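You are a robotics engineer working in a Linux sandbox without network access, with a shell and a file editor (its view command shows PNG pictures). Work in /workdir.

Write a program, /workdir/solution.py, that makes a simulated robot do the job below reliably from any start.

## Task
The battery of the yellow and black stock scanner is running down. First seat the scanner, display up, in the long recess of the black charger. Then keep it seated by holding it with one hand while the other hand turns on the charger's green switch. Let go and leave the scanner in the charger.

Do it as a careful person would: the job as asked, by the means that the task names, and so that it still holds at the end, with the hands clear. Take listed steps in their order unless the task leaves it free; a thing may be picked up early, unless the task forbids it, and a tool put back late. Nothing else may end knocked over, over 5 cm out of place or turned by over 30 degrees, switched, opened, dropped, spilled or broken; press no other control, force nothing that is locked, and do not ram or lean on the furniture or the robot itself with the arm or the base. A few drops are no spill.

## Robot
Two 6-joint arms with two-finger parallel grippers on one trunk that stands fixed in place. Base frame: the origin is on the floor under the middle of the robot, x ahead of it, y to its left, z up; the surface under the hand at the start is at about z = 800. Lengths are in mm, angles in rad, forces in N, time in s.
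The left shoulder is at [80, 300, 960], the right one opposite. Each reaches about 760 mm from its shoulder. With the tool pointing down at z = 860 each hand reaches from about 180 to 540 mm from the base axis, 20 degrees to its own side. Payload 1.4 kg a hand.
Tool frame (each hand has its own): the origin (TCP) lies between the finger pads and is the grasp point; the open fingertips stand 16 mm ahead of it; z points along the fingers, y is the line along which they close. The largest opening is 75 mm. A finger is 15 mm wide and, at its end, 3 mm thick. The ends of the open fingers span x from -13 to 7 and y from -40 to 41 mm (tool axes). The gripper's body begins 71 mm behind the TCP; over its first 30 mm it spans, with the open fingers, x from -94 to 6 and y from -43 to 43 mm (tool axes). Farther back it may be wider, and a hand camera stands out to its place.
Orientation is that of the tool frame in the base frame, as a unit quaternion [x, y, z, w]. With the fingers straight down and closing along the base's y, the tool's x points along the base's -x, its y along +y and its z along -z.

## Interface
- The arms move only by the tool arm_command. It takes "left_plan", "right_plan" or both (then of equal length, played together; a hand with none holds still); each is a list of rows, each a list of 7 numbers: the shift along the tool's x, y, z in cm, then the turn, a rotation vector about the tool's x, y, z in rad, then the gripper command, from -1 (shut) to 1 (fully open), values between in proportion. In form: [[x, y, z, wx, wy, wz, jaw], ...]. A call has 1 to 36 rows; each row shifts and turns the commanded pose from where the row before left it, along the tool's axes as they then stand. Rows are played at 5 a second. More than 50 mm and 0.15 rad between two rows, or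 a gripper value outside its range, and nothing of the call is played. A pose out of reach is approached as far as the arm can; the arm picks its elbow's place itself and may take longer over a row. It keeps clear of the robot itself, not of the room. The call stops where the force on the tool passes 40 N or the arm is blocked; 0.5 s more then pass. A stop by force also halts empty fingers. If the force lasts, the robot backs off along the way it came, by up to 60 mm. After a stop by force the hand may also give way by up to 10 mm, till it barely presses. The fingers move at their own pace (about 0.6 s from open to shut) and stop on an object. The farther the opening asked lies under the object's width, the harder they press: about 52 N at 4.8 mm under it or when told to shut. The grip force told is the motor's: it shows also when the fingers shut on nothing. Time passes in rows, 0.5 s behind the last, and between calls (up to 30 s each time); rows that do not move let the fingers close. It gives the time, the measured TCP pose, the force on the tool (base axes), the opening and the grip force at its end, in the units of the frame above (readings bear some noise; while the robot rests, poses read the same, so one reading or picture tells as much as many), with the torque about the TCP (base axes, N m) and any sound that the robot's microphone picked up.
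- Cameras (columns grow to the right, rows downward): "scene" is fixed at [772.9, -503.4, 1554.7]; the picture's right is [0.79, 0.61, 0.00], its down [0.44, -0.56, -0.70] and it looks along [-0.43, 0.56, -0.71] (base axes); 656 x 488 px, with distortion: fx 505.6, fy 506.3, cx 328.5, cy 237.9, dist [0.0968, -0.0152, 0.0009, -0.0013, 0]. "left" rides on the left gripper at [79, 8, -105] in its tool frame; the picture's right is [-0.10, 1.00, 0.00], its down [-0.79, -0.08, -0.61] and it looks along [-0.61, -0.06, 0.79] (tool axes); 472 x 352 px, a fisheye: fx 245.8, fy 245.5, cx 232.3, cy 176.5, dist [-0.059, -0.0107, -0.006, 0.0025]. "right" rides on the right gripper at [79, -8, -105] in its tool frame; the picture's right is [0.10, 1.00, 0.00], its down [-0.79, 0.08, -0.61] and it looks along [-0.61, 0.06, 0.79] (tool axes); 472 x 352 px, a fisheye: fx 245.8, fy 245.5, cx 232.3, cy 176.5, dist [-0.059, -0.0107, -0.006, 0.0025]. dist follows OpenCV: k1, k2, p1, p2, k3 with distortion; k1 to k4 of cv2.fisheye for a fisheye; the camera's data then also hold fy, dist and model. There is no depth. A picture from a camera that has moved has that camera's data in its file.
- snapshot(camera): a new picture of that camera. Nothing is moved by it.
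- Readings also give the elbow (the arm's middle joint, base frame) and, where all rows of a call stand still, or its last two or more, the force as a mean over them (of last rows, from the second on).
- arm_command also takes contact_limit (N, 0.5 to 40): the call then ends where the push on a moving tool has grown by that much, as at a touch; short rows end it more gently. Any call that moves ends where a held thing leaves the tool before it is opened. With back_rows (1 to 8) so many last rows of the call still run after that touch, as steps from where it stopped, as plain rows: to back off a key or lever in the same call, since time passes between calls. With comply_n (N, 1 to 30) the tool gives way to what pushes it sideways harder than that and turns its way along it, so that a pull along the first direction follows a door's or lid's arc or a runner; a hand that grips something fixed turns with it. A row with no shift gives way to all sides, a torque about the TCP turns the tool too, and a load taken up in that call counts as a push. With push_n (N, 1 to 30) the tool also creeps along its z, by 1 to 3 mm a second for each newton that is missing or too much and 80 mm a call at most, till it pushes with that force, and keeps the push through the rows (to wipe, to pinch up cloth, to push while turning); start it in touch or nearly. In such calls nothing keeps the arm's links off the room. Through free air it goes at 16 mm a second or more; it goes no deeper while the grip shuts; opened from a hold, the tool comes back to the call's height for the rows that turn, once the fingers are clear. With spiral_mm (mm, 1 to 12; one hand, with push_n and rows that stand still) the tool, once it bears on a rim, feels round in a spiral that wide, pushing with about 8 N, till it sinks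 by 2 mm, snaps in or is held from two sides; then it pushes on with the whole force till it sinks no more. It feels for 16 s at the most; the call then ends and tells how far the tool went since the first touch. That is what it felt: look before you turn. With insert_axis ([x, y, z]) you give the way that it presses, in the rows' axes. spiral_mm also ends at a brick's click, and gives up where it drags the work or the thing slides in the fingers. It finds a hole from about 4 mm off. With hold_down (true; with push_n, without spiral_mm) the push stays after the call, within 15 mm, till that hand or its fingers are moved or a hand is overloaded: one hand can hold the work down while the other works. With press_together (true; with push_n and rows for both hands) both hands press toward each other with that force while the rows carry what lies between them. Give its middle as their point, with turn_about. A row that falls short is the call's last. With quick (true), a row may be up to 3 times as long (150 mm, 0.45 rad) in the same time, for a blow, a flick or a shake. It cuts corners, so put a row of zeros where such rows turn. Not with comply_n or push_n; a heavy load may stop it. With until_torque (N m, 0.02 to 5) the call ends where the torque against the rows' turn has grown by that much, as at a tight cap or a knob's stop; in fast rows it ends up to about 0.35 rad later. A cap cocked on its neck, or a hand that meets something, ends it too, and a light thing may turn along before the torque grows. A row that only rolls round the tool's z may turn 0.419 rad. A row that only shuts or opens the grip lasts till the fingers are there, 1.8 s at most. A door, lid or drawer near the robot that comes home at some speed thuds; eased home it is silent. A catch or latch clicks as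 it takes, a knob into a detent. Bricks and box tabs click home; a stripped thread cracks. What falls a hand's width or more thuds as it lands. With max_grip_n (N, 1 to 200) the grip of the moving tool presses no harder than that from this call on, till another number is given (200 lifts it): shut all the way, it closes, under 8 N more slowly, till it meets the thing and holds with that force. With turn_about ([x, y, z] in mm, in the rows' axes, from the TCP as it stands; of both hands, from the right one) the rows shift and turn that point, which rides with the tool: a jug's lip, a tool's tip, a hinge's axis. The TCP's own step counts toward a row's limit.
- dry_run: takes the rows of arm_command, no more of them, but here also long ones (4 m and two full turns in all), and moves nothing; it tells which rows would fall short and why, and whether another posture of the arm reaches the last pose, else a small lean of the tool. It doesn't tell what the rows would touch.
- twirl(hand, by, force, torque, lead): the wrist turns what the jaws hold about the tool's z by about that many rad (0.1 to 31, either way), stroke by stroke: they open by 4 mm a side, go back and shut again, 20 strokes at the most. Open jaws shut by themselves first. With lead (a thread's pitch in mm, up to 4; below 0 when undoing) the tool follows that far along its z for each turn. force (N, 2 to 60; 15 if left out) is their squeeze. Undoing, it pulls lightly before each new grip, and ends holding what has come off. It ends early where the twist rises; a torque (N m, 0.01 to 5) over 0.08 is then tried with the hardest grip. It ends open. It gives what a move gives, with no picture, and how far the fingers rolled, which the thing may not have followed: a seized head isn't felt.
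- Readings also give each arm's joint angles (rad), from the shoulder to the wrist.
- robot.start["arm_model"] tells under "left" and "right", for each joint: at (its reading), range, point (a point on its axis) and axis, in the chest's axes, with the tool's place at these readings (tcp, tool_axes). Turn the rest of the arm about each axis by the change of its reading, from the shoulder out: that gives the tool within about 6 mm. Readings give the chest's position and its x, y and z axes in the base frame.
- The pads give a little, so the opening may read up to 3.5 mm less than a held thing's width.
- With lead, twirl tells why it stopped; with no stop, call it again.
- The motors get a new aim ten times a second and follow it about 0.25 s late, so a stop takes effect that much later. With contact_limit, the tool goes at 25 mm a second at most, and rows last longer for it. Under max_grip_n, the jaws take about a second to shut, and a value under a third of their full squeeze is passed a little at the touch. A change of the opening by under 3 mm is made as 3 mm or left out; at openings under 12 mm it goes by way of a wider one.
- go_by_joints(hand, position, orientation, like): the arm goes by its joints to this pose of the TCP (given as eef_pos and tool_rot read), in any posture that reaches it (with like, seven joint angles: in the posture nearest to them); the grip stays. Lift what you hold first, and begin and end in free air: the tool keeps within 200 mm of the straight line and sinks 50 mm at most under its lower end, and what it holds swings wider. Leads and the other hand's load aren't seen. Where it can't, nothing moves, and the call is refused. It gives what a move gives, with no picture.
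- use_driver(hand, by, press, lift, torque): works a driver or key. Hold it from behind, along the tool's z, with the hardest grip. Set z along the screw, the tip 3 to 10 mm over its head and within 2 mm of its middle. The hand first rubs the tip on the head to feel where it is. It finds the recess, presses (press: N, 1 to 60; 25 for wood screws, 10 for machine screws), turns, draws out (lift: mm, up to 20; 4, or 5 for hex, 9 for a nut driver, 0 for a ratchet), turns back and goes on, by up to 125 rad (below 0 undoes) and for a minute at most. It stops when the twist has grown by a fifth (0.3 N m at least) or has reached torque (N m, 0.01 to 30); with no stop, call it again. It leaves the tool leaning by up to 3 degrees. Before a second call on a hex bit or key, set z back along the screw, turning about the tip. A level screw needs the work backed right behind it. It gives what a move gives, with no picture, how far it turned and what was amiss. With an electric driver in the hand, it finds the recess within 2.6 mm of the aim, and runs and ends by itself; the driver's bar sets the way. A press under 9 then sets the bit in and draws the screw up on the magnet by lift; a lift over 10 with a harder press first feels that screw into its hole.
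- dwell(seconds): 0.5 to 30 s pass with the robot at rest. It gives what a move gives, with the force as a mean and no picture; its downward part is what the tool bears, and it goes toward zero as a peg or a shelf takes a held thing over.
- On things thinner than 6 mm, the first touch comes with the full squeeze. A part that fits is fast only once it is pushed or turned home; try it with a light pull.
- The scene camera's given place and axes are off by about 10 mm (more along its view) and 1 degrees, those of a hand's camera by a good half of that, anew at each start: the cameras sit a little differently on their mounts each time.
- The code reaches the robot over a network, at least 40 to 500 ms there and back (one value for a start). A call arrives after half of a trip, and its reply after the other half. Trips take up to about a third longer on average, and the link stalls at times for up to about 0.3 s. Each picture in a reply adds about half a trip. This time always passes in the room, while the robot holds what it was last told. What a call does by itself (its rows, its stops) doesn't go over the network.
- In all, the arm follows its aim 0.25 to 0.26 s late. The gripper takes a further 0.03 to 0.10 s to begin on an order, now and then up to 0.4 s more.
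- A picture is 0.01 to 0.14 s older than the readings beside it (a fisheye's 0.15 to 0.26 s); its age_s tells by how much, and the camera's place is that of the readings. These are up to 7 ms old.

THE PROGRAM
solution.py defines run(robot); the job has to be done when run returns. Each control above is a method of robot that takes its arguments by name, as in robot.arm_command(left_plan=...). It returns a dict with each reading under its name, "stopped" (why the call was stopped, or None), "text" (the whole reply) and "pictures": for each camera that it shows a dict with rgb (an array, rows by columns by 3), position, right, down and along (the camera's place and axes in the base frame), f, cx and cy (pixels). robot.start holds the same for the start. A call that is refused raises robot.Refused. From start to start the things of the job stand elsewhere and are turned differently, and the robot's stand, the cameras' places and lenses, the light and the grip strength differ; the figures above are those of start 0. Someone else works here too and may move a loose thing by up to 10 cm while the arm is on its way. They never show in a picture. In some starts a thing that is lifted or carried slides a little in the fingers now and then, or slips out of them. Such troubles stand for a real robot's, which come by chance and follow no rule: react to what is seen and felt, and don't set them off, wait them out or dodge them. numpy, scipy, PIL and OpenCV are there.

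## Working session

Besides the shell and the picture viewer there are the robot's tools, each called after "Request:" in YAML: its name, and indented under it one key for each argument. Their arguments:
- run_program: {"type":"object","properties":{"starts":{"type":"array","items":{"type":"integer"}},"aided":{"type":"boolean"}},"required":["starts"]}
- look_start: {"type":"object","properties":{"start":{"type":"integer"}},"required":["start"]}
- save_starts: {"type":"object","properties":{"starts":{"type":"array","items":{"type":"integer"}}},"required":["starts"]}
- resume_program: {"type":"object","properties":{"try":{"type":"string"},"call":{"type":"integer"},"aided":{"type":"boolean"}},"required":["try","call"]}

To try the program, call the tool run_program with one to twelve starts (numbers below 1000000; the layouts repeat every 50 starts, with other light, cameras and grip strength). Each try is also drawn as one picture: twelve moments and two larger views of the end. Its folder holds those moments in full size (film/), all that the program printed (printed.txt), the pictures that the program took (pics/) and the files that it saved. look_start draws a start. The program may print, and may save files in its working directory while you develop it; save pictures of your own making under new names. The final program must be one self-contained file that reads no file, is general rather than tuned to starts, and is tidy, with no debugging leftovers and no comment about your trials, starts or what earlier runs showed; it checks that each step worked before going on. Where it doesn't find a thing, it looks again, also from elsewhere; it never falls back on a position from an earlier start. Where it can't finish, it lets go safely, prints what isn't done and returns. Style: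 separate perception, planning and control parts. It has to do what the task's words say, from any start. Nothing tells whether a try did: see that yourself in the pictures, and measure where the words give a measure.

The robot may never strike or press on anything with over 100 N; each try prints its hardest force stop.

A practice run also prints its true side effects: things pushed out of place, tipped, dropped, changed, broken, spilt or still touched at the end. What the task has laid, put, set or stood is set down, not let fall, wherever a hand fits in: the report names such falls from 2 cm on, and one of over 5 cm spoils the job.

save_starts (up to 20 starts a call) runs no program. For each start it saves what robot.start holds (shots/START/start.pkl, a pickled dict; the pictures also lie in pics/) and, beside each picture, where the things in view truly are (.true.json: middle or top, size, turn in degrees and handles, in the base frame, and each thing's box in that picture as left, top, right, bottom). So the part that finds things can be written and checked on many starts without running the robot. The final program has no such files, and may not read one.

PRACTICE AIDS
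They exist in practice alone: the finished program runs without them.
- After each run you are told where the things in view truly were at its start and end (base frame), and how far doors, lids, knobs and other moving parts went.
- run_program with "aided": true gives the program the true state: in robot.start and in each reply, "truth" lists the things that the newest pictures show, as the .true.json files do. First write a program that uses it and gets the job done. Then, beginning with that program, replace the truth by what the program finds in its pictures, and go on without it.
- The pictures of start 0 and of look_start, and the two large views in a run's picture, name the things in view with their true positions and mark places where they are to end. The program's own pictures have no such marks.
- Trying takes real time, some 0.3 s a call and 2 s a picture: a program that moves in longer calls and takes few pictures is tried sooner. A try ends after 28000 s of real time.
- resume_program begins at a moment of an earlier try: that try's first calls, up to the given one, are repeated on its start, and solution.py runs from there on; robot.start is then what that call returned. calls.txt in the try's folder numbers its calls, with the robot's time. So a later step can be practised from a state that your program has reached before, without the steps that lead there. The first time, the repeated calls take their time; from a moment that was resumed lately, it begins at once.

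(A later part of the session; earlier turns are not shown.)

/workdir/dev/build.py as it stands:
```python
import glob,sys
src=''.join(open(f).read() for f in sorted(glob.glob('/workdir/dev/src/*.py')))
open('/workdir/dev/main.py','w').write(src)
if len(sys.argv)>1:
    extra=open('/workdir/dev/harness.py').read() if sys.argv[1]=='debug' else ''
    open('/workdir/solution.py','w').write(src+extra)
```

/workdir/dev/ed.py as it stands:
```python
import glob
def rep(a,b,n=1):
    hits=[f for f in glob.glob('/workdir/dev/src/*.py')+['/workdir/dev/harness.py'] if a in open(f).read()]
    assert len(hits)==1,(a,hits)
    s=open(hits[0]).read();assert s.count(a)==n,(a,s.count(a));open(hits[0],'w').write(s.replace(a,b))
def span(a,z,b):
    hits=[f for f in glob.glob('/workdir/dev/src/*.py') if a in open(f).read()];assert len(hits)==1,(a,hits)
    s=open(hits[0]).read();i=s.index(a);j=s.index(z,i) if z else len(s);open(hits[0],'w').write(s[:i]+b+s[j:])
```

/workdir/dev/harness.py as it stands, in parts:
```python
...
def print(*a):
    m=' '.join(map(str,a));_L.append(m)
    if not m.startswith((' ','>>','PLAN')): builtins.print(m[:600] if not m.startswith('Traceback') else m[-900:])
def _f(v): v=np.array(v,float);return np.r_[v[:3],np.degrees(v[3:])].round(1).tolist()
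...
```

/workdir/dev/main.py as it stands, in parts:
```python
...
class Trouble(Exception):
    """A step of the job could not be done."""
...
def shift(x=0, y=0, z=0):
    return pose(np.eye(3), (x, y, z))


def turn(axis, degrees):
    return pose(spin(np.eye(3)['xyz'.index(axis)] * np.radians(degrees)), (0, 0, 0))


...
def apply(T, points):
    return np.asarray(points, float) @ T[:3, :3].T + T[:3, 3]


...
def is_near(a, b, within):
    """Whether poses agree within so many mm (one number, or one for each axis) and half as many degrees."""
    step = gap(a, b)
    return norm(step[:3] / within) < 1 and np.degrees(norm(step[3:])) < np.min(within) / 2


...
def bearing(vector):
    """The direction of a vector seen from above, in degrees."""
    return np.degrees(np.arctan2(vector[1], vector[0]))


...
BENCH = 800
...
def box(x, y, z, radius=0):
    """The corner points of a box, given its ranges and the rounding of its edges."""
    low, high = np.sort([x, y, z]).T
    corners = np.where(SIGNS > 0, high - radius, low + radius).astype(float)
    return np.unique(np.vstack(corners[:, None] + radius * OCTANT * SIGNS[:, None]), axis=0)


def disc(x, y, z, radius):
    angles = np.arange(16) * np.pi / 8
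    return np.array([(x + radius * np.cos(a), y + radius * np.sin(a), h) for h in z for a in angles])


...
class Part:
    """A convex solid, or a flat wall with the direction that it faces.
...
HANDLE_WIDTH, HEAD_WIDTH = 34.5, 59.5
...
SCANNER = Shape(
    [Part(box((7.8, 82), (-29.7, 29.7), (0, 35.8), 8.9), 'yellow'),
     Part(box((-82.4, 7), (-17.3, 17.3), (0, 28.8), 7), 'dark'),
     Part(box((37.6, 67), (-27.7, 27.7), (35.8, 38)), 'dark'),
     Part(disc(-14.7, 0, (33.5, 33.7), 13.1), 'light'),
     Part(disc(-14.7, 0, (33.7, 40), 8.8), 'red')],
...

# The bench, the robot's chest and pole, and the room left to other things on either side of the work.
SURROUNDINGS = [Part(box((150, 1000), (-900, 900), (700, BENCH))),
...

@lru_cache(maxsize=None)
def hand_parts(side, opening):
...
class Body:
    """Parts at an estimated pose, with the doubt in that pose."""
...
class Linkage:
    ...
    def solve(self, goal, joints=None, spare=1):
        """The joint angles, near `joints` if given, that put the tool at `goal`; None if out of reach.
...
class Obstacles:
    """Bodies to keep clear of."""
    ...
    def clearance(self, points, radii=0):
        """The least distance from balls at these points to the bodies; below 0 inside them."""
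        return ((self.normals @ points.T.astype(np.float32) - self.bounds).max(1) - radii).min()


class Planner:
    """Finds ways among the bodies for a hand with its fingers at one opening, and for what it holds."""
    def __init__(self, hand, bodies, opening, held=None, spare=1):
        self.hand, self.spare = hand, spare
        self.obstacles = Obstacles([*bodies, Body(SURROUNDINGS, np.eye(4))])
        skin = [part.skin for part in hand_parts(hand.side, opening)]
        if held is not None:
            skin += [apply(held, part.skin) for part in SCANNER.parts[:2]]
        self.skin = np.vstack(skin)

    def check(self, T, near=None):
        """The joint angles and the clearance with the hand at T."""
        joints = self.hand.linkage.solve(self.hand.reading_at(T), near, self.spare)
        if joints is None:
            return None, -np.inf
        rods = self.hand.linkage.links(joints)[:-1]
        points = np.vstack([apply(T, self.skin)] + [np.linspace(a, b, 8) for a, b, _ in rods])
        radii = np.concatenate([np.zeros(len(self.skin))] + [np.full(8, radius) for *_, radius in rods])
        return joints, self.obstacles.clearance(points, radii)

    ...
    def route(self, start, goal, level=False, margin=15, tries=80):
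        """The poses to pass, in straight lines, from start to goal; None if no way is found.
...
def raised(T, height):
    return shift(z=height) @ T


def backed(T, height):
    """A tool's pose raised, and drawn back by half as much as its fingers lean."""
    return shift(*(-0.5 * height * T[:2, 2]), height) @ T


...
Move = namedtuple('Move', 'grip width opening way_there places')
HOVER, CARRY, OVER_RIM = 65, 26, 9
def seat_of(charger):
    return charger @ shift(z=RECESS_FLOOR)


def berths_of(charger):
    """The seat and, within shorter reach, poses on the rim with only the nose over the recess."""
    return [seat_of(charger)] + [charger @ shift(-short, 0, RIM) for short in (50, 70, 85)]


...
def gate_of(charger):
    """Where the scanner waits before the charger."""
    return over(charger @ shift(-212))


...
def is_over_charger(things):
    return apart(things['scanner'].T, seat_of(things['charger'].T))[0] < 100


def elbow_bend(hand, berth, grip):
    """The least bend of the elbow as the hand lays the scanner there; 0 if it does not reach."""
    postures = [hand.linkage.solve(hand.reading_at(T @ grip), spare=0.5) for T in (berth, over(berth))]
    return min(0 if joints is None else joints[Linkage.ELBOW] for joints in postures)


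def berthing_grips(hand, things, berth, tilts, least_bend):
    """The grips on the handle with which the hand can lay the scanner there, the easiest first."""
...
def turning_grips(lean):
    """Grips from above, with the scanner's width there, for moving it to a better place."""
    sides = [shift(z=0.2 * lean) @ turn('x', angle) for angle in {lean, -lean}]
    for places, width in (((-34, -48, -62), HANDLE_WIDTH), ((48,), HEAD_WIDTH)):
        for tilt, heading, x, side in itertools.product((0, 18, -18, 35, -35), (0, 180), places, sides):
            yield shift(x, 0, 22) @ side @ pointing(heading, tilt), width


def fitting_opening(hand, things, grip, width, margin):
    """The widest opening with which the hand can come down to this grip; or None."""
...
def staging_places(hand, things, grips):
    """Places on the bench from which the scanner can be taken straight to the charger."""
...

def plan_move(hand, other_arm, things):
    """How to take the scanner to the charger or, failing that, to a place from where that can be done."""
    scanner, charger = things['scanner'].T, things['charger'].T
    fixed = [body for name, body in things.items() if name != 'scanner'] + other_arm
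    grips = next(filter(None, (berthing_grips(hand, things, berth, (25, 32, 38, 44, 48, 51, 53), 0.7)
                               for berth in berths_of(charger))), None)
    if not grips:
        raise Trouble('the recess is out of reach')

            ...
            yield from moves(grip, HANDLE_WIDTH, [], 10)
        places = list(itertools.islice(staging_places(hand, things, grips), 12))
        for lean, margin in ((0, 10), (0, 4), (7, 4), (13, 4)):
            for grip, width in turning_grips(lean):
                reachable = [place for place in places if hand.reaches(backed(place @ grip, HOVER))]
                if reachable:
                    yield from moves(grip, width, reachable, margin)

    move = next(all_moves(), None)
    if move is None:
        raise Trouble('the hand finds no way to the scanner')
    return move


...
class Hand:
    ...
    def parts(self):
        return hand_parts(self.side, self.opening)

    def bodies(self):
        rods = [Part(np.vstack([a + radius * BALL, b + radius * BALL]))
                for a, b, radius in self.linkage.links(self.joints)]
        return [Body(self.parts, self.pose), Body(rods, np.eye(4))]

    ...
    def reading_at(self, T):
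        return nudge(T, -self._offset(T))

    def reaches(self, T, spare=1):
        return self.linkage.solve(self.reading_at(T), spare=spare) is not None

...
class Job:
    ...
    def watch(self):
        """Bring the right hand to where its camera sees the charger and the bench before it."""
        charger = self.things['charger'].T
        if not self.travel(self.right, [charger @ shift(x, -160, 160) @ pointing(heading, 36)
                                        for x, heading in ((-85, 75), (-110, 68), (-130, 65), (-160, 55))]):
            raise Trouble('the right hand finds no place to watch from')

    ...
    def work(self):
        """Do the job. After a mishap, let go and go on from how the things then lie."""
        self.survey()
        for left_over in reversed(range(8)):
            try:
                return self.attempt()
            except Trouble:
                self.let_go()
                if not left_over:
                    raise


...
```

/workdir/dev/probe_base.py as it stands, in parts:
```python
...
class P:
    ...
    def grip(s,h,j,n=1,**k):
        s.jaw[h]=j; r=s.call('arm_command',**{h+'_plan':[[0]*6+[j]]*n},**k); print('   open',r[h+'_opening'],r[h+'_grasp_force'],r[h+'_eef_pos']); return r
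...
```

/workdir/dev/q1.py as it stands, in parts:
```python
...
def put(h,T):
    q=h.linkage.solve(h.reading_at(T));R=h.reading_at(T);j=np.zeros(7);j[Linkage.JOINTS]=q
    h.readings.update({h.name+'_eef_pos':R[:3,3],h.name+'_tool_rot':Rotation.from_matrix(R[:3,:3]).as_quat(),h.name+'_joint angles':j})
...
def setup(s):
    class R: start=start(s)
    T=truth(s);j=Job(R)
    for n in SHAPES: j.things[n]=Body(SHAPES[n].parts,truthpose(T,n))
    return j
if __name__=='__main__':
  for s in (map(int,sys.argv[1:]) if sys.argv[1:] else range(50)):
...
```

```bash
cd /workdir/dev; cat > e2.py <<'P'
from ed import *
span("# The bench, the robot's chest","@lru_cache",'''# The bench, and the room left to other things on either side of the work.
SURROUNDINGS = [Part(box((150, 1000), (-900, 900), (700, BENCH))),
                Part(box((200, 900), (-900, -235), (BENCH, 845))),
                Part(box((200, 900), (460, 900), (BENCH, 920)))]

# The robot's chest, pole and shoulders, with the distance that the arms keep from them.
TRUNK = [Part(box((-150, 161), (-500, 500), (700, 853))), Part(box((-50, 50), (-50, 50), (850, 1600))),
         Part(disc(60, 300, (850, 1000), 66)), Part(disc(60, -300, (850, 1000), 66))]


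''')
rep("""        self.obstacles = Obstacles([*bodies, Body(SURROUNDINGS, np.eye(4))])
""","""        self.obstacles = Obstacles([*bodies, Body(SURROUNDINGS, np.eye(4))])
        self.trunk = Obstacles([Body(TRUNK, np.eye(4))])
""")
rep("""        joints = self.hand.linkage.solve(self.hand.reading_at(T), near, self.spare)
        if joints is None:
            return None, -np.inf
""","""        reading = self.hand.reading_at(T)
        joints = self.hand.linkage.solve(reading, near, self.spare)
        if joints is None:
            return None, -np.inf
""")
rep("""        return joints, self.obstacles.clearance(points, radii)""","""        return joints, min(self.obstacles.clearance(points, radii), self.trunk.clearance(apply(reading, self.skin)))""")
rep('''    """A tool's pose raised, and drawn back by half as much as its fingers lean."""
    return shift(*(-0.5 * height * T[:2, 2]), height) @ T''','''    """A tool's pose raised and, where the arm is stretched out, drawn back against the fingers' lean."""
    return shift(*(-np.interp(T[0, 3], (380, 480), (0, 0.5)) * height * T[:2, 2]), height) @ T''')
rep("for left_over in reversed(range(8)):","for left_over in reversed(range(14)):")
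P
python3 e2.py; python3 build.py debug; cat > q5.py <<'P'
from q1 import *
import multiprocessing as mp
def case(seed):
    rnd=np.random.default_rng(seed);s=seed%50
    j=setup(s);L=j.left;L.error=np.r_[rnd.normal(0,3,3),np.radians(rnd.normal(0,2,3))]
    put(L,j.VANTAGES[1]);j.right.go=lambda way,*a,**k:put(j.right,way[-1]);j.watch()
    sc=j.things['scanner'];T0=sc.T
    if seed>=100:
        ob=Obstacles([j.things['charger'],j.things['gauge']]);skin=np.vstack([p.skin for p in SCANNER.parts[:2]])
        while True:
            a=rnd.uniform(0,6.283);d=rnd.uniform(40,100);T=shift(d*np.cos(a),d*np.sin(a))@T0@turn('z',rnd.normal(0,8))
            if ob.clearance(apply(T,skin))>8 and apply(T,skin)[:,0].min()>185: break
        sc.T=T
    o=f'{seed} sc {sc.T[:2,3].round().tolist()} {bearing(sc.T[:3,0]):.0f}:';ok=False;tmax=0
    try:
        for k in range(5):
            t=time.time();m=plan_move(L,j.right.bodies(),j.things);tmax=max(tmax,time.time()-t)
            e=Rotation.from_matrix((m.grip@turn("y",180))[:3,:3]).as_euler("ZYX",degrees=True).round().astype(int).tolist()
            o+=f' {m.grip[0,3]:.0f}{e}'
            if m.places: sc.T=m.places[0];p=inv(j.things["charger"].T)@sc.T;o+=f'->({p[0,3]:.0f},{p[1,3]:.0f},{bearing(p[:3,0]):.0f})'
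            else:
                B=berths_of(j.things['charger'].T);i=[elbow_bend(L,b,m.grip)>0.5 for b in B].index(True);sc.T=B[i];o+=f'->b{i}'
                if i==0: ok=True;break
            put(L,backed(sc.T@m.grip,HOVER))
    except Trouble as e: o+=' '+str(e);tmax=max(tmax,time.time()-t)
    except Exception as e: o+=' EXC '+repr(e)
    return ok,tmax,k,o
if __name__=='__main__':
    a=sys.argv[1:];seeds=range(int(a[1]),int(a[2])) if a[0]=='r' else list(map(int,a))
    with mp.Pool(2) as p: R=p.map(case,seeds,1)
    for ok,t,k,o in R:
        if not ok or t>6 or a[0]!='r': print('OK ' if ok else 'BAD',f'{t:.0f}s',o)
    print(sum(r[0] for r in R),len(R),'grasps',np.bincount([r[2]+1 for r in R if r[0]]))
P
export OMP_NUM_THREADS=1 OPENBLAS_NUM_THREADS=1; time python3 q5.py r 0 100
```

```text
OK  6s 23 sc [590.0, 205.0] 108: -34[178, -18, 7]->(-260,0,25) -62[0, -53, 0]->b0
OK  8s 33 sc [402.0, 33.0] -169: -48[178, -18, 7]->(-225,0,25) -54[0, -53, 0]->b0
OK  14s 35 sc [579.0, 106.0] 60: -34[9, -34, -16]->(-225,0,0) -45[0, -51, 0]->b1 -45[0, -64, 0]->b0
BAD 19s 73 sc [590.0, 205.0] 108: the hand finds no way to the scanner
OK  8s 83 sc [402.0, 33.0] -169: -48[178, -18, 7]->(-225,0,25) -62[0, -53, 0]->b0
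OK  15s 85 sc [579.0, 106.0] 60: -34[9, -34, -16]->(-225,0,0) -45[0, -53, 0]->b1 -45[0, -64, 0]->b0
OK  10s 88 sc [545.0, 227.0] -167: -34[178, -18, 7]->(-225,0,25) -54[0, -53, 0]->b0
99 100 grasps [ 0 26 60 13]
real	2m8.198s
user	3m52.020s
sys	0m6.853s
```

```bash
cd /workdir/dev; cat > q6.py <<'P'
from q5 import *
seed=int(sys.argv[1]);import main
def pm(L,other,things):
    scanner,charger=things['scanner'].T,things['charger'].T
    fixed=[b for n,b in things.items() if n!='scanner']+other
    grips=next(filter(None,(berthing_grips(L,things,b,(25,32,38,44,48,51,53),0.7) for b in berths_of(charger))))
    places=list(itertools.islice(staging_places(L,things,grips),12));print([(*(inv(charger)@p)[:2,3].round().tolist(),round(bearing(p[:3,0]))) for p in places])
    for lean,margin in((0,10),(0,4),(7,4)):
      for grip,width in turning_grips(lean):
        e=Rotation.from_matrix((grip@turn("y",180))[:3,:3]).as_euler("ZYX",degrees=True).round().astype(int).tolist()
        op=fitting_opening(L,things,grip,width,margin)
        if not op: continue
        re=[p for p in places if L.reaches(backed(p@grip,HOVER))]
        way=Planner(L,fixed+[things['scanner']],op).route(L.pose,backed(scanner@grip,HOVER))
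        c=Planner(L,fixed,round(width),inv(grip))
        print(lean,margin,grip[0,3],e,op,'reach',len(re),'way',bool(way),'start clr',round(c.check(raised(scanner@grip,CARRY))[1]),'end clr',[round(max(-99,c.check(raised(p@grip,CARRY))[1])) for p in re][:4],[bool(c.route(raised(scanner@grip,CARRY),raised(p@grip,CARRY),True,tries=40)) for p in re[:3]])
    raise Trouble('x')
import q5;q5.plan_move=pm;print(case(seed))
P
export OMP_NUM_THREADS=1; python3 q6.py 33 | head -30; python3 q6.py 73 | head -30
```

```text
[(-225.0, 0.0, 0), (-225.0, 0.0, -25), (-225.0, 0.0, 25), (-225.0, 50.0, 0), (-225.0, -50.0, 0), (-260.0, 0.0, -25), (-225.0, 0.0, -50), (-225.0, 50.0, -25), (-225.0, 50.0, 25), (-225.0, 100.0, 0), (-225.0, -50.0, -25), (-260.0, 0.0, -50)]
0 10 -34.0 [180, -18, 0] 64 reach 0 way True start clr 26 end clr [] []
0 10 -48.0 [180, -18, 0] 64 reach 0 way True start clr 26 end clr [] []
0 10 -62.0 [180, -18, 0] 64 reach 0 way True start clr 26 end clr [] []
0 10 -34.0 [180, -35, 0] 64 reach 0 way True start clr 26 end clr [] []
0 10 -48.0 [180, -35, 0] 64 reach 0 way True start clr 26 end clr [] []
0 10 -62.0 [180, -35, 0] 64 reach 0 way True start clr 26 end clr [] []
0 10 48.0 [180, 0, 0] 75 reach 0 way True start clr 26 end clr [] []
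0 10 48.0 [180, -18, 0] 75 reach 0 way True start clr 26 end clr [] []
0 10 48.0 [180, -35, 0] 75 reach 0 way True start clr 26 end clr [] []
0 4 -34.0 [180, -18, 0] 64 reach 0 way True start clr 26 end clr [] []
0 4 -48.0 [180, -18, 0] 64 reach 0 way True start clr 26 end clr [] []
0 4 -62.0 [180, -18, 0] 64 reach 0 way True start clr 26 end clr [] []
0 4 -34.0 [180, -35, 0] 64 reach 0 way True start clr 26 end clr [] []
0 4 -48.0 [180, -35, 0] 64 reach 0 way True start clr 26 end clr [] []
0 4 -62.0 [180, -35, 0] 64 reach 0 way True start clr 26 end clr [] []
0 4 48.0 [180, 0, 0] 75 reach 0 way True start clr 26 end clr [] []
0 4 48.0 [180, -18, 0] 75 reach 0 way True start clr 26 end clr [] []
0 4 48.0 [180, -35, 0] 75 reach 0 way True start clr 26 end clr [] []
7 4 -34.0 [180, 0, -7] 64 reach 0 way True start clr 26 end clr [] []
7 4 -48.0 [180, 0, -7] 64 reach 0 way True start clr 26 end clr [] []
7 4 -34.0 [178, -18, 7] 54 reach 0 way True start clr 26 end clr [] []
7 4 -34.0 [-178, -18, -7] 54 reach 0 way True start clr 26 end clr [] []
7 4 -48.0 [178, -18, 7] 54 reach 1 way True start clr 26 end clr [26] [True]
7 4 -48.0 [-178, -18, -7] 54 reach 0 way True start clr 26 end clr [] []
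7 4 -62.0 [178, -18, 7] 54 reach 1 way True start clr 26 end clr [26] [True]
7 4 -62.0 [-178, -18, -7] 54 reach 0 way True start clr 26 end clr [] []
7 4 -34.0 [175, -35, 9] 64 reach 0 way True start clr 26 end clr [] []
7 4 -34.0 [-175, -35, -9] 64 reach 0 way True start clr 26 end clr [] []
7 4 -48.0 [175, -35, 9] 64 reach 0 way True start clr 26 end clr [] []
[(-225.0, 0.0, 0), (-260.0, 0.0, 0), (-225.0, 0.0, -25), (-225.0, 0.0, 25), (-225.0, 50.0, 0), (-225.0, -50.0, 0), (-260.0, 0.0, -25), (-260.0, 0.0, 25), (-260.0, 50.0, 0), (-260.0, -50.0, 0), (-225.0, 0.0, -50), (-225.0, 50.0, -25)]
0 10 -34.0 [180, -35, 0] 64 reach 0 way True start clr 26 end clr [] []
0 10 -48.0 [180, -35, 0] 64 reach 0 way True start clr 26 end clr [] []
0 10 -62.0 [180, -35, 0] 64 reach 0 way True start clr 26 end clr [] []
0 4 -34.0 [180, -35, 0] 64 reach 0 way True start clr 26 end clr [] []
0 4 -48.0 [180, -35, 0] 64 reach 0 way True start clr 26 end clr [] []
0 4 -62.0 [180, -35, 0] 64 reach 0 way True start clr 26 end clr [] []
7 4 -34.0 [175, -35, 9] 64 reach 0 way True start clr 26 end clr [] []
7 4 -48.0 [175, -35, 9] 64 reach 0 way True start clr 26 end clr [] []
7 4 -62.0 [175, -35, 9] 64 reach 0 way True start clr 26 end clr [] []
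(False, 6.102100372314453, 0, '73 sc [590.0, 205.0] 108: x')
```

```bash
cd /workdir/dev; cat > e3.py <<'P'
from ed import *
span("def plan_move(","    move = next(all_moves()",'''def open_places(things):
    """Other places on the bench, with room all round for a new grip; the best turned come first."""
    others = Obstacles([body for name, body in things.items() if name != 'scanner'])
    places = (shift(x, y, BENCH) @ turn('z', heading) for heading in (0, -45, 45, -90, 90, -135, 135, 180)
              for x, y in ((370, 70), (370, 20), (370, 120), (420, 70), (330, 70)))
    return [T for T in places if others.clearance(T[None, :3, 3]) > 135 and not is_near(T, things['scanner'].T, 70)]


def plan_move(hand, other_arm, things):
    """How to take the scanner to the charger or, failing that, to a place from where that can be done."""
    scanner, charger = things['scanner'].T, things['charger'].T
    fixed = [body for name, body in things.items() if name != 'scanner'] + other_arm
    grips = next(filter(None, (berthing_grips(hand, things, berth, (25, 32, 38, 44, 48, 51, 53), 0.7)
                               for berth in berths_of(charger))), None)
    if not grips:
        raise Trouble('the recess is out of reach')

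    def moves(grip, width, margin, places=()):
        opening = fitting_opening(hand, things, grip, width, margin)
        if not opening:
            return
        start, carrier = scanner @ grip, Planner(hand, fixed, round(width), inv(grip))
        reachable = [place for place in places if hand.reaches(backed(place @ grip, HOVER))]
        ends = [raised(place, CARRY) for place in reachable] if places else [gate_of(charger)]
        way = ends and Planner(hand, fixed + [things['scanner']], opening).route(hand.pose, backed(start, HOVER))
        for k, end in enumerate(ends if way else ()):
            if ((not places and is_over_charger(things))
                    or carrier.route(raised(start, CARRY), end @ grip, level=True, tries=40)):
                yield Move(grip, width, opening, way, reachable[k:])

    def all_moves():
        if is_over_charger(things):  # up there the hand may lie flatter, and so it reaches farther
            for grip in berthing_grips(hand, things, seat_of(charger), range(34, 65, 3), 0.55):
                yield from moves(grip, HANDLE_WIDTH, 3)
        for grip in grips:
            yield from moves(grip, HANDLE_WIDTH, 10)
        choices = list(itertools.islice(staging_places(hand, things, grips), 12)), open_places(things)
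        for (lean, margin), places in itertools.product(((0, 10), (0, 4), (7, 4), (13, 4)), filter(None, choices)):
            for grip, width in turning_grips(lean):
                yield from moves(grip, width, margin, places)

''')
P
python3 e3.py; python3 build.py debug; export OMP_NUM_THREADS=1 OPENBLAS_NUM_THREADS=1; python3 q5.py 23 33 35 73 83 85 88 16 66 18 68; time python3 q5.py r 100 250
```

```text
OK  3s 23 sc [590.0, 205.0] 108: -34[180, -35, 0]->(-318,70,45) -34[0, 0, 0]->(-260,0,0) -62[0, -53, 0]->b0
OK  4s 33 sc [402.0, 33.0] -169: -34[180, -18, 0]->(-268,120,45) -54[0, -53, 0]->b0
OK  13s 35 sc [579.0, 106.0] 60: -34[9, -34, -16]->(-225,0,0) -45[0, -51, 0]->b1 -45[0, -64, 0]->b0
OK  3s 73 sc [590.0, 205.0] 108: -34[180, -35, 0]->(-318,70,45) -34[0, 0, 0]->(-260,0,0) -62[0, -53, 0]->b0
OK  4s 83 sc [402.0, 33.0] -169: -34[180, -18, 0]->(-268,120,45) -62[0, -53, 0]->b0
OK  13s 85 sc [579.0, 106.0] 60: -34[9, -34, -16]->(-225,0,0) -45[0, -53, 0]->b1 -45[0, -64, 0]->b0
OK  5s 88 sc [545.0, 227.0] -167: -34[180, -18, 0]->(-268,120,45) -54[0, -53, 0]->b0
OK  5s 16 sc [527.0, 92.0] -100: -48[0, 0, 0]->(-225,50,0) -62[0, -53, 0]->b0
OK  4s 66 sc [527.0, 92.0] -100: 48[0, -35, 0]->(-225,0,0) -62[0, -53, 0]->b1 -62[0, -64, 0]->b0
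OK  3s 18 sc [484.0, 143.0] -154: -34[180, 0, 0]->(-225,50,25) -62[0, -53, 0]->b0
OK  4s 68 sc [484.0, 143.0] -154: -34[180, 0, 0]->(-225,50,25) -62[0, -53, 0]->b0
11 11 grasps [0 0 6 5]
OK  13s 123 sc [640.0, 179.0] 105: -34[171, -34, 16]->(-318,70,45) -45[0, -53, 0]->b0
BAD 13s 173 sc [680.0, 173.0] 104: the hand finds no way to the scanner
BAD 13s 185 sc [637.0, 115.0] 68: the hand finds no way to the scanner
OK  8s 187 sc [595.0, 223.0] -121: 48[0, 0, 7]->(-260,50,0) -45[0, -38, 0]->b0
BAD 9s 218 sc [493.0, 184.0] -172: the hand finds no way to the scanner
147 150 grasps [ 0 35 91 21]
real	2m47.047s
user	5m4.236s
sys	0m7.727s
```

```bash
cd /workdir/dev; python3 - <<'P'
from ed import *
rep("range(34, 65, 3), 0.55","range(35, 63, 3), 0.55")
rep("builtins.print(m[:600] if not m.startswith('Traceback') else m[-900:])","builtins.print(m[:90] if not m.startswith('Traceback') else m[-300:])")
P
python3 build.py debug; python3 -c "import ast;ast.parse(open('/workdir/solution.py').read())"
```

```text
(no output)
```

Request:
run_program:
  starts: [61,64,66,68,73,85]
  aided: true

```text
start 61: the program ran to its end; ended at 138 s after 71 calls; force stops 0; side effects: none; picture: runs/014_start61/film.png
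truly, at the start (base frame, mm): stock scanner middle [437.0, 73.0, 818.0], turned -139.0 degrees; scanner cradle top [638.0, 0.0, 825.0], turned -90.0 degrees; scanner charger power switch middle [577.0, -55.0, 839.0], turned to -0.0 degrees (shut 0.0, open 56.0); infrared thermometer middle [512.0, -370.0, 818.0], turned 90.0 degrees; infrared thermometer measure button middle [527.0, -370.0, 836.0], slid to -0.0 (shut 0.0, open 4.0); thickness gauge lifting knob middle [445.0, 420.0, 908.0], slid to -0.0 (shut 0.0, open 18.0); thickness gauge zero button middle [451.0, 356.0, 988.0], slid to -0.0 (shut 0.0, open 4.0); thickness gauge power switch middle [497.0, 340.0, 844.0], turned to -0.0 degrees (shut 0.0, open 56.0); stock scanner scan button middle [428.0, 84.0, 836.0], slid to -0.0 (shut 0.0, open 4.0); mixing bench third drawer middle [375.0, -67.0, 691.0], slid to 0.0 (shut 0.0, open 330.0)
truly, at the end (base frame, mm): stock scanner middle [638.0, -1.0, 843.0], turned -90.0 degrees; scanner cradle top [638.0, 0.0, 825.0], turned -90.0 degrees; scanner charger power switch middle [593.0, -55.0, 839.0], turned to 56.0 degrees (shut 0.0, open 56.0); stock scanner scan button middle [623.0, -1.0, 861.0], slid to -0.0 (shut 0.0, open 4.0); infrared thermometer middle [512.0, -370.0, 818.0], turned 90.0 degrees; thickness gauge lifting knob middle [445.0, 420.0, 908.0], slid to -0.0 (shut 0.0, open 18.0)
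truly, parts that move: scanner charger power switch turns from 0 (shut) to 56 (open) degrees: -0 at the start, -0 to 56 on the way, 56 at the end; infrared thermometer measure button slides from 0 (shut) to 4 (open) mm: -0 at the start, -0 to -0 on the way, -0 at the end; thickness gauge lifting knob slides from 0 (shut) to 18 (open) mm: -0 at the start, -0 to -0 on the way, -0 at the end; thickness gauge zero button slides from 0 (shut) to 4 (open) mm: -0 at the start, -0 to -0 on the way, -0 at the end; thickness gauge power switch turns from 0 (shut) to 56 (open) degrees: -0 at the start, -0 to -0 on the way, -0 at the end; stock scanner scan button slides from 0 (shut) to 4 (open) mm: -0 at the start, -0 to -0 on the way, -0 at the end; mixing bench third drawer slides from 0 (shut) to 330 (open) mm: 0 at the start, 0 to 0 on the way, 0 at the end
Done: the scanner is seated and the charger is on.

start 64: the program ran to its end; ended at 195 s after 101 calls; force stops 0; side effects: none; picture: runs/014_start64/film.png
truly, at the start (base frame, mm): stock scanner middle [525.0, 102.0, 818.0], turned -141.0 degrees; scanner cradle top [688.0, -50.0, 825.0], turned -90.0 degrees; scanner charger power switch middle [627.0, -105.0, 839.0], turned to -0.0 degrees (shut 0.0, open 56.0); thickness gauge lifting knob middle [495.0, 370.0, 908.0], slid to -0.0 (shut 0.0, open 18.0); infrared thermometer middle [607.0, -285.0, 818.0], turned 90.0 degrees; thickness gauge zero button middle [501.0, 306.0, 988.0], slid to -0.0 (shut 0.0, open 4.0); infrared thermometer measure button middle [622.0, -285.0, 836.0], slid to -0.0 (shut 0.0, open 4.0); marker filter middle [330.0, 536.0, 850.0], turned 90.0 degrees; thickness gauge power switch middle [547.0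, 290.0, 844.0], turned to -0.0 degrees (shut 0.0, open 56.0); mixing bench third drawer middle [425.0, -117.0, 691.0], slid to 0.0 (shut 0.0, open 330.0); marker filter middle [330.0, 579.0, 850.0], turned 90.0 degrees; stock scanner scan button middle [516.0, 113.0, 836.0], slid to -0.0 (shut 0.0, open 4.0); marker filter middle [330.0, 622.0, 850.0], turned 90.0 degrees
truly, at the end (base frame, mm): stock scanner middle [688.0, -50.0, 843.0], turned -90.0 degrees; scanner cradle top [688.0, -50.0, 825.0], turned -90.0 degrees; scanner charger power switch middle [643.0, -105.0, 839.0], turned to 56.0 degrees (shut 0.0, open 56.0); infrared thermometer measure button middle [622.0, -285.0, 836.0], slid to -0.0 (shut 0.0, open 4.0); infrared thermometer middle [607.0, -285.0, 818.0], turned 90.0 degrees; stock scanner scan button middle [674.0, -50.0, 861.0], slid to -0.0 (shut 0.0, open 4.0); thickness gauge zero button middle [501.0, 306.0, 988.0], slid to -0.0 (shut 0.0, open 4.0); thickness gauge lifting knob middle [495.0, 370.0, 908.0], slid to -0.0 (shut 0.0, open 18.0)
truly, parts that move: scanner charger power switch turns from 0 (shut) to 56 (open) degrees: -0 at the start, -0 to 56 on the way, 56 at the end; thickness gauge lifting knob slides from 0 (shut) to 18 (open) mm: -0 at the start, -0 to -0 on the way, -0 at the end; thickness gauge zero button slides from 0 (shut) to 4 (open) mm: -0 at the start, -0 to -0 on the way, -0 at the end; infrared thermometer measure button slides from 0 (shut) to 4 (open) mm: -0 at the start, -0 to -0 on the way, -0 at the end; thickness gauge power switch turns from 0 (shut) to 56 (open) degrees: -0 at the start, -0 to -0 on the way, -0 at the end; mixing bench third drawer slides from 0 (shut) to 330 (open) mm: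 0 at the start, 0 to 0 on the way, 0 at the end; stock scanner scan button slides from 0 (shut) to 4 (open) mm: -0 at the start, -0 to -0 on the way, -0 at the end
Done: the scanner is seated and the charger is on.

start 66: the program ran to its end; ended at 269 s after 159 calls; force stops 0; side effects: none; picture: runs/014_start66/film.png
truly, at the start (base frame, mm): stock scanner middle [527.0, 92.0, 818.0], turned 170.0 degrees; scanner cradle top [638.0, -100.0, 825.0], turned -90.0 degrees; scanner charger power switch middle [577.0, -155.0, 839.0], turned to -0.0 degrees (shut 0.0, open 56.0); thickness gauge lifting knob middle [445.0, 320.0, 908.0], slid to -0.0 (shut 0.0, open 18.0); thickness gauge zero button middle [451.0, 256.0, 988.0], slid to -0.0 (shut 0.0, open 4.0); infrared thermometer middle [557.0, -392.0, 818.0], turned 90.0 degrees; marker filter middle [280.0, 486.0, 850.0], turned 90.0 degrees; infrared thermometer measure button middle [572.0, -392.0, 836.0], slid to -0.0 (shut 0.0, open 4.0); thickness gauge power switch middle [497.0, 240.0, 844.0], turned to -0.0 degrees (shut 0.0, open 56.0); marker filter middle [280.0, 529.0, 850.0], turned 90.0 degrees; mixing bench third drawer middle [375.0, -167.0, 691.0], slid to 0.0 (shut 0.0, open 330.0); marker filter middle [280.0, 572.0, 850.0], turned 90.0 degrees; stock scanner scan button middle [530.0, 107.0, 836.0], slid to -0.0 (shut 0.0, open 4.0); ink bottle middle [645.0, 560.0, 854.0], turned -99.0 degrees; mixing bench second drawer middle [375.0, 700.0, 691.0], slid to 0.0 (shut 0.0, open 330.0)
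truly, at the end (base frame, mm): stock scanner middle [638.0, -100.0, 843.0], turned -89.0 degrees; scanner cradle top [638.0, -100.0, 825.0], turned -90.0 degrees; scanner charger power switch middle [593.0, -155.0, 839.0], turned to 56.0 degrees (shut 0.0, open 56.0); thickness gauge zero button middle [451.0, 256.0, 988.0], slid to -0.0 (shut 0.0, open 4.0); infrared thermometer middle [557.0, -392.0, 818.0], turned 90.0 degrees; stock scanner scan button middle [623.0, -101.0, 861.0], slid to -0.0 (shut 0.0, open 4.0); thickness gauge lifting knob middle [445.0, 320.0, 908.0], slid to -0.0 (shut 0.0, open 18.0); thickness gauge power switch middle [497.0, 240.0, 844.0], turned to -0.0 degrees (shut 0.0, open 56.0); marker filter middle [280.0, 486.0, 850.0], turned 90.0 degrees; marker filter middle [280.0, 529.0, 850.0], turned 90.0 degrees
truly, parts that move: scanner charger power switch turns from 0 (shut) to 56 (open) degrees: -0 at the start, -0 to 56 on the way, 56 at the end; thickness gauge lifting knob slides from 0 (shut) to 18 (open) mm: -0 at the start, -0 to -0 on the way, -0 at the end; thickness gauge zero button slides from 0 (shut) to 4 (open) mm: -0 at the start, -0 to -0 on the way, -0 at the end; infrared thermometer measure button slides from 0 (shut) to 4 (open) mm: -0 at the start, -0 to -0 on the way, -0 at the end; thickness gauge power switch turns from 0 (shut) to 56 (open) degrees: -0 at the start, -0 to -0 on the way, -0 at the end; mixing bench third drawer slides from 0 (shut) to 330 (open) mm: 0 at the start, 0 to 0 on the way, 0 at the end; stock scanner scan button slides from 0 (shut) to 4 (open) mm: -0 at the start, -0 to -0 on the way, -0 at the end; mixing bench second drawer slides from 0 (shut) to 330 (open) mm: 0 at the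 start, 0 to 0 on the way, 0 at the end
TROUBLE ('the left hand was stopped: stopped in row 13 (left hand): the held thing left th
TROUBLE ('the left hand was stopped: stopped in row 5 (left hand): the held thing left the
TROUBLE ('the left hand was stopped: stopped in row 5 (left hand): the held thing left the
Done: the scanner is seated and the charger is on.

start 68: the program ran to its end; ended at 272 s after 135 calls; force stops 0; side effects: none; picture: runs/014_start68/film.png
truly, at the start (base frame, mm): stock scanner middle [484.0, 143.0, 818.0], turned 116.0 degrees; scanner cradle top [638.0, -100.0, 825.0], turned -90.0 degrees; scanner charger power switch middle [577.0, -155.0, 839.0], turned to -0.0 degrees (shut 0.0, open 56.0); thickness gauge lifting knob middle [445.0, 320.0, 908.0], slid to -0.0 (shut 0.0, open 18.0); infrared thermometer middle [557.0, -273.0, 818.0], turned 90.0 degrees; infrared thermometer measure button middle [572.0, -273.0, 836.0], slid to -0.0 (shut 0.0, open 4.0); thickness gauge zero button middle [451.0, 256.0, 988.0], slid to -0.0 (shut 0.0, open 4.0); marker filter middle [280.0, 486.0, 850.0], turned 90.0 degrees; thickness gauge power switch middle [497.0, 240.0, 844.0], turned to -0.0 degrees (shut 0.0, open 56.0); marker filter middle [280.0, 529.0, 850.0], turned 90.0 degrees; mixing bench third drawer middle [375.0, -167.0, 691.0], slid to 0.0 (shut 0.0, open 330.0); stock scanner scan button middle [497.0, 150.0, 836.0], slid to -0.0 (shut 0.0, open 4.0); marker filter middle [280.0, 572.0, 850.0], turned 90.0 degrees; marker filter middle [280.0, 615.0, 850.0], turned 90.0 degrees; ink bottle middle [645.0, 560.0, 854.0], turned -99.0 degrees; mixing bench second drawer middle [375.0, 700.0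, 691.0], slid to 0.0 (shut 0.0, open 330.0)
truly, at the end (base frame, mm): stock scanner middle [634.0, -97.0, 843.0], turned -90.0 degrees; scanner cradle top [638.0, -100.0, 825.0], turned -90.0 degrees; scanner charger power switch middle [593.0, -155.0, 839.0], turned to 56.0 degrees (shut 0.0, open 56.0); infrared thermometer measure button middle [572.0, -273.0, 836.0], slid to -0.0 (shut 0.0, open 4.0); infrared thermometer middle [557.0, -273.0, 818.0], turned 90.0 degrees; thickness gauge zero button middle [451.0, 256.0, 988.0], slid to -0.0 (shut 0.0, open 4.0); stock scanner scan button middle [619.0, -97.0, 861.0], slid to -0.0 (shut 0.0, open 4.0); thickness gauge lifting knob middle [445.0, 320.0, 908.0], slid to -0.0 (shut 0.0, open 18.0); thickness gauge power switch middle [497.0, 240.0, 844.0], turned to -0.0 degrees (shut 0.0, open 56.0); mixing bench third drawer middle [375.0, -167.0, 691.0], slid to 0.0 (shut 0.0, open 330.0); marker filter middle [280.0, 486.0, 850.0], turned 90.0 degrees; marker filter middle [280.0, 529.0, 850.0], turned 90.0 degrees
truly, parts that move: scanner charger power switch turns from 0 (shut) to 56 (open) degrees: -0 at the start, -0 to 56 on the way, 56 at the end; thickness gauge lifting knob slides from 0 (shut) to 18 (open) mm: -0 at the start, -0 to -0 on the way, -0 at the end; infrared thermometer measure button slides from 0 (shut) to 4 (open) mm: -0 at the start, -0 to -0 on the way, -0 at the end; thickness gauge zero button slides from 0 (shut) to 4 (open) mm: -0 at the start, -0 to -0 on the way, -0 at the end; thickness gauge power switch turns from 0 (shut) to 56 (open) degrees: -0 at the start, -0 to -0 on the way, -0 at the end; mixing bench third drawer slides from 0 (shut) to 330 (open) mm: 0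 at the start, 0 to 0 on the way, 0 at the end; stock scanner scan button slides from 0 (shut) to 4 (open) mm: -0 at the start, -0 to -0 on the way, -0 at the end; mixing bench second drawer slides from 0 (shut) to 330 (open) mm: 0 at the start, 0 to 0 on the way, 0 at the end
TROUBLE ('the hand finds no way to the scanner',)
TROUBLE ('the hand finds no way to the scanner',)
Done: the scanner is seated and the charger is on.

start 73: the program ran to its end; ended at 208 s after 108 calls; force stops 0; side effects: none; picture: runs/014_start73/film.png
truly, at the start (base frame, mm): stock scanner middle [590.0, 205.0, 818.0], turned 18.0 degrees; scanner cradle top [688.0, 0.0, 825.0], turned -90.0 degrees; scanner charger power switch middle [627.0, -55.0, 839.0], turned to -0.0 degrees (shut 0.0, open 56.0); thickness gauge lifting knob middle [495.0, 420.0, 908.0], slid to -0.0 (shut 0.0, open 18.0); thickness gauge zero button middle [501.0, 356.0, 988.0], slid to -0.0 (shut 0.0, open 4.0); thickness gauge power switch middle [547.0, 340.0, 844.0], turned to -0.0 degrees (shut 0.0, open 56.0); infrared thermometer middle [607.0, -271.0, 818.0], turned 90.0 degrees; infrared thermometer measure button middle [622.0, -271.0, 836.0], slid to -0.0 (shut 0.0, open 4.0); stock scanner scan button middle [595.0, 191.0, 836.0], slid to -0.0 (shut 0.0, open 4.0); marker filter middle [330.0, 586.0, 850.0], turned 90.0 degrees; mixing bench third drawer middle [425.0, -67.0, 691.0], slid to 0.0 (shut 0.0, open 330.0); marker filter middle [330.0, 629.0, 850.0], turned 90.0 degrees; marker filter middle [330.0, 672.0, 850.0], turned 90.0 degrees; marker filter middle [330.0, 715.0, 850.0], turned 90.0 degrees
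truly, at the end (base frame, mm): stock scanner middle [687.0, -1.0, 843.0], turned -91.0 degrees; scanner cradle top [688.0, 0.0, 825.0], turned -90.0 degrees; scanner charger power switch middle [643.0, -55.0, 839.0], turned to 56.0 degrees (shut 0.0, open 56.0); infrared thermometer measure button middle [622.0, -271.0, 836.0], slid to -0.0 (shut 0.0, open 4.0); infrared thermometer middle [607.0, -271.0, 818.0], turned 90.0 degrees; stock scanner scan button middle [673.0, 0.0, 861.0], slid to -0.0 (shut 0.0, open 4.0); thickness gauge zero button middle [501.0, 356.0, 988.0], slid to -0.0 (shut 0.0, open 4.0); mixing bench third drawer middle [425.0, -67.0, 691.0], slid to 0.0 (shut 0.0, open 330.0); thickness gauge power switch middle [547.0, 340.0, 844.0], turned to -0.0 degrees (shut 0.0, open 56.0); thickness gauge lifting knob middle [495.0, 420.0, 908.0], slid to -0.0 (shut 0.0, open 18.0)
truly, parts that move: scanner charger power switch turns from 0 (shut) to 56 (open) degrees: -0 at the start, -0 to 56 on the way, 56 at the end; thickness gauge lifting knob slides from 0 (shut) to 18 (open) mm: -0 at the start, -0 to -0 on the way, -0 at the end; thickness gauge zero button slides from 0 (shut) to 4 (open) mm: -0 at the start, -0 to -0 on the way, -0 at the end; thickness gauge power switch turns from 0 (shut) to 56 (open) degrees: -0 at the start, -0 to -0 on the way, -0 at the end; infrared thermometer measure button slides from 0 (shut) to 4 (open) mm: -0 at the start, -0 to -0 on the way, -0 at the end; stock scanner scan button slides from 0 (shut) to 4 (open) mm: -0 at the start, -0 to -0 on the way, -0 at the end; mixing bench third drawer slides from 0 (shut) to 330 (open) mm: 0 at the start, 0 to 0 on the way, 0 at the end
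TROUBLE ('the fingers did not close on the scanner',)
Done: the scanner is seated and the charger is on.

start 85: the program ran to its end; ended at 251 s after 118 calls; force stops 0; side effects: none; picture: runs/014_start85/film.png
truly, at the start (base frame, mm): stock scanner middle [579.0, 106.0, 818.0], turned -31.0 degrees; scanner cradle top [688.0, -50.0, 825.0], turned -90.0 degrees; scanner charger power switch middle [627.0, -105.0, 839.0], turned to -0.0 degrees (shut 0.0, open 56.0); thickness gauge lifting knob middle [495.0, 370.0, 908.0], slid to -0.0 (shut 0.0, open 18.0); thickness gauge zero button middle [501.0, 306.0, 988.0], slid to -0.0 (shut 0.0, open 4.0); infrared thermometer middle [607.0, -382.0, 818.0], turned 90.0 degrees; marker filter middle [330.0, 536.0, 850.0], turned 90.0 degrees; infrared thermometer measure button middle [622.0, -382.0, 836.0], slid to -0.0 (shut 0.0, open 4.0); thickness gauge power switch middle [547.0, 290.0, 844.0], turned to -0.0 degrees (shut 0.0, open 56.0); mixing bench third drawer middle [425.0, -117.0, 691.0], slid to 0.0 (shut 0.0, open 330.0); marker filter middle [330.0, 579.0, 850.0], turned 90.0 degrees; marker filter middle [330.0, 622.0, 850.0], turned 90.0 degrees; stock scanner scan button middle [572.0, 93.0, 836.0], slid to -0.0 (shut 0.0, open 4.0)
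truly, at the end (base frame, mm): stock scanner middle [689.0, -49.0, 843.0], turned -90.0 degrees; scanner cradle top [688.0, -50.0, 825.0], turned -90.0 degrees; scanner charger power switch middle [642.0, -105.0, 839.0], turned to 55.9 degrees (shut 0.0, open 56.0); stock scanner scan button middle [674.0, -49.0, 861.0], slid to -0.0 (shut 0.0, open 4.0); infrared thermometer measure button middle [622.0, -382.0, 836.0], slid to -0.0 (shut 0.0, open 4.0); infrared thermometer middle [607.0, -382.0, 818.0], turned 90.0 degrees; thickness gauge zero button middle [501.0, 306.0, 988.0], slid to -0.0 (shut 0.0, open 4.0); mixing bench third drawer middle [425.0, -117.0, 691.0], slid to 0.0 (shut 0.0, open 330.0); thickness gauge lifting knob middle [495.0, 370.0, 908.0], slid to -0.0 (shut 0.0, open 18.0); thickness gauge power switch middle [547.0, 290.0, 844.0], turned to -0.0 degrees (shut 0.0, open 56.0); marker filter middle [330.0, 536.0, 850.0], turned 90.0 degrees
truly, parts that move: scanner charger power switch turns from 0 (shut) to 56 (open) degrees: -0 at the start, -0 to 55.9 on the way, 55.9 at the end; thickness gauge lifting knob slides from 0 (shut) to 18 (open) mm: -0 at the start, -0 to -0 on the way, -0 at the end; thickness gauge zero button slides from 0 (shut) to 4 (open) mm: -0 at the start, -0 to -0 on the way, -0 at the end; infrared thermometer measure button slides from 0 (shut) to 4 (open) mm: -0 at the start, -0 to -0 on the way, -0 at the end; thickness gauge power switch turns from 0 (shut) to 56 (open) degrees: -0 at the start, -0 to -0 on the way, -0 at the end; mixing bench third drawer slides from 0 (shut) to 330 (open) mm: 0 at the start, 0 to 0 on the way, 0 at the end; stock scanner scan button slides from 0 (shut) to 4 (open)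 mm: -0 at the start, -0 to -0 on the way, -0 at the end
Done: the scanner is seated and the charger is on.
```

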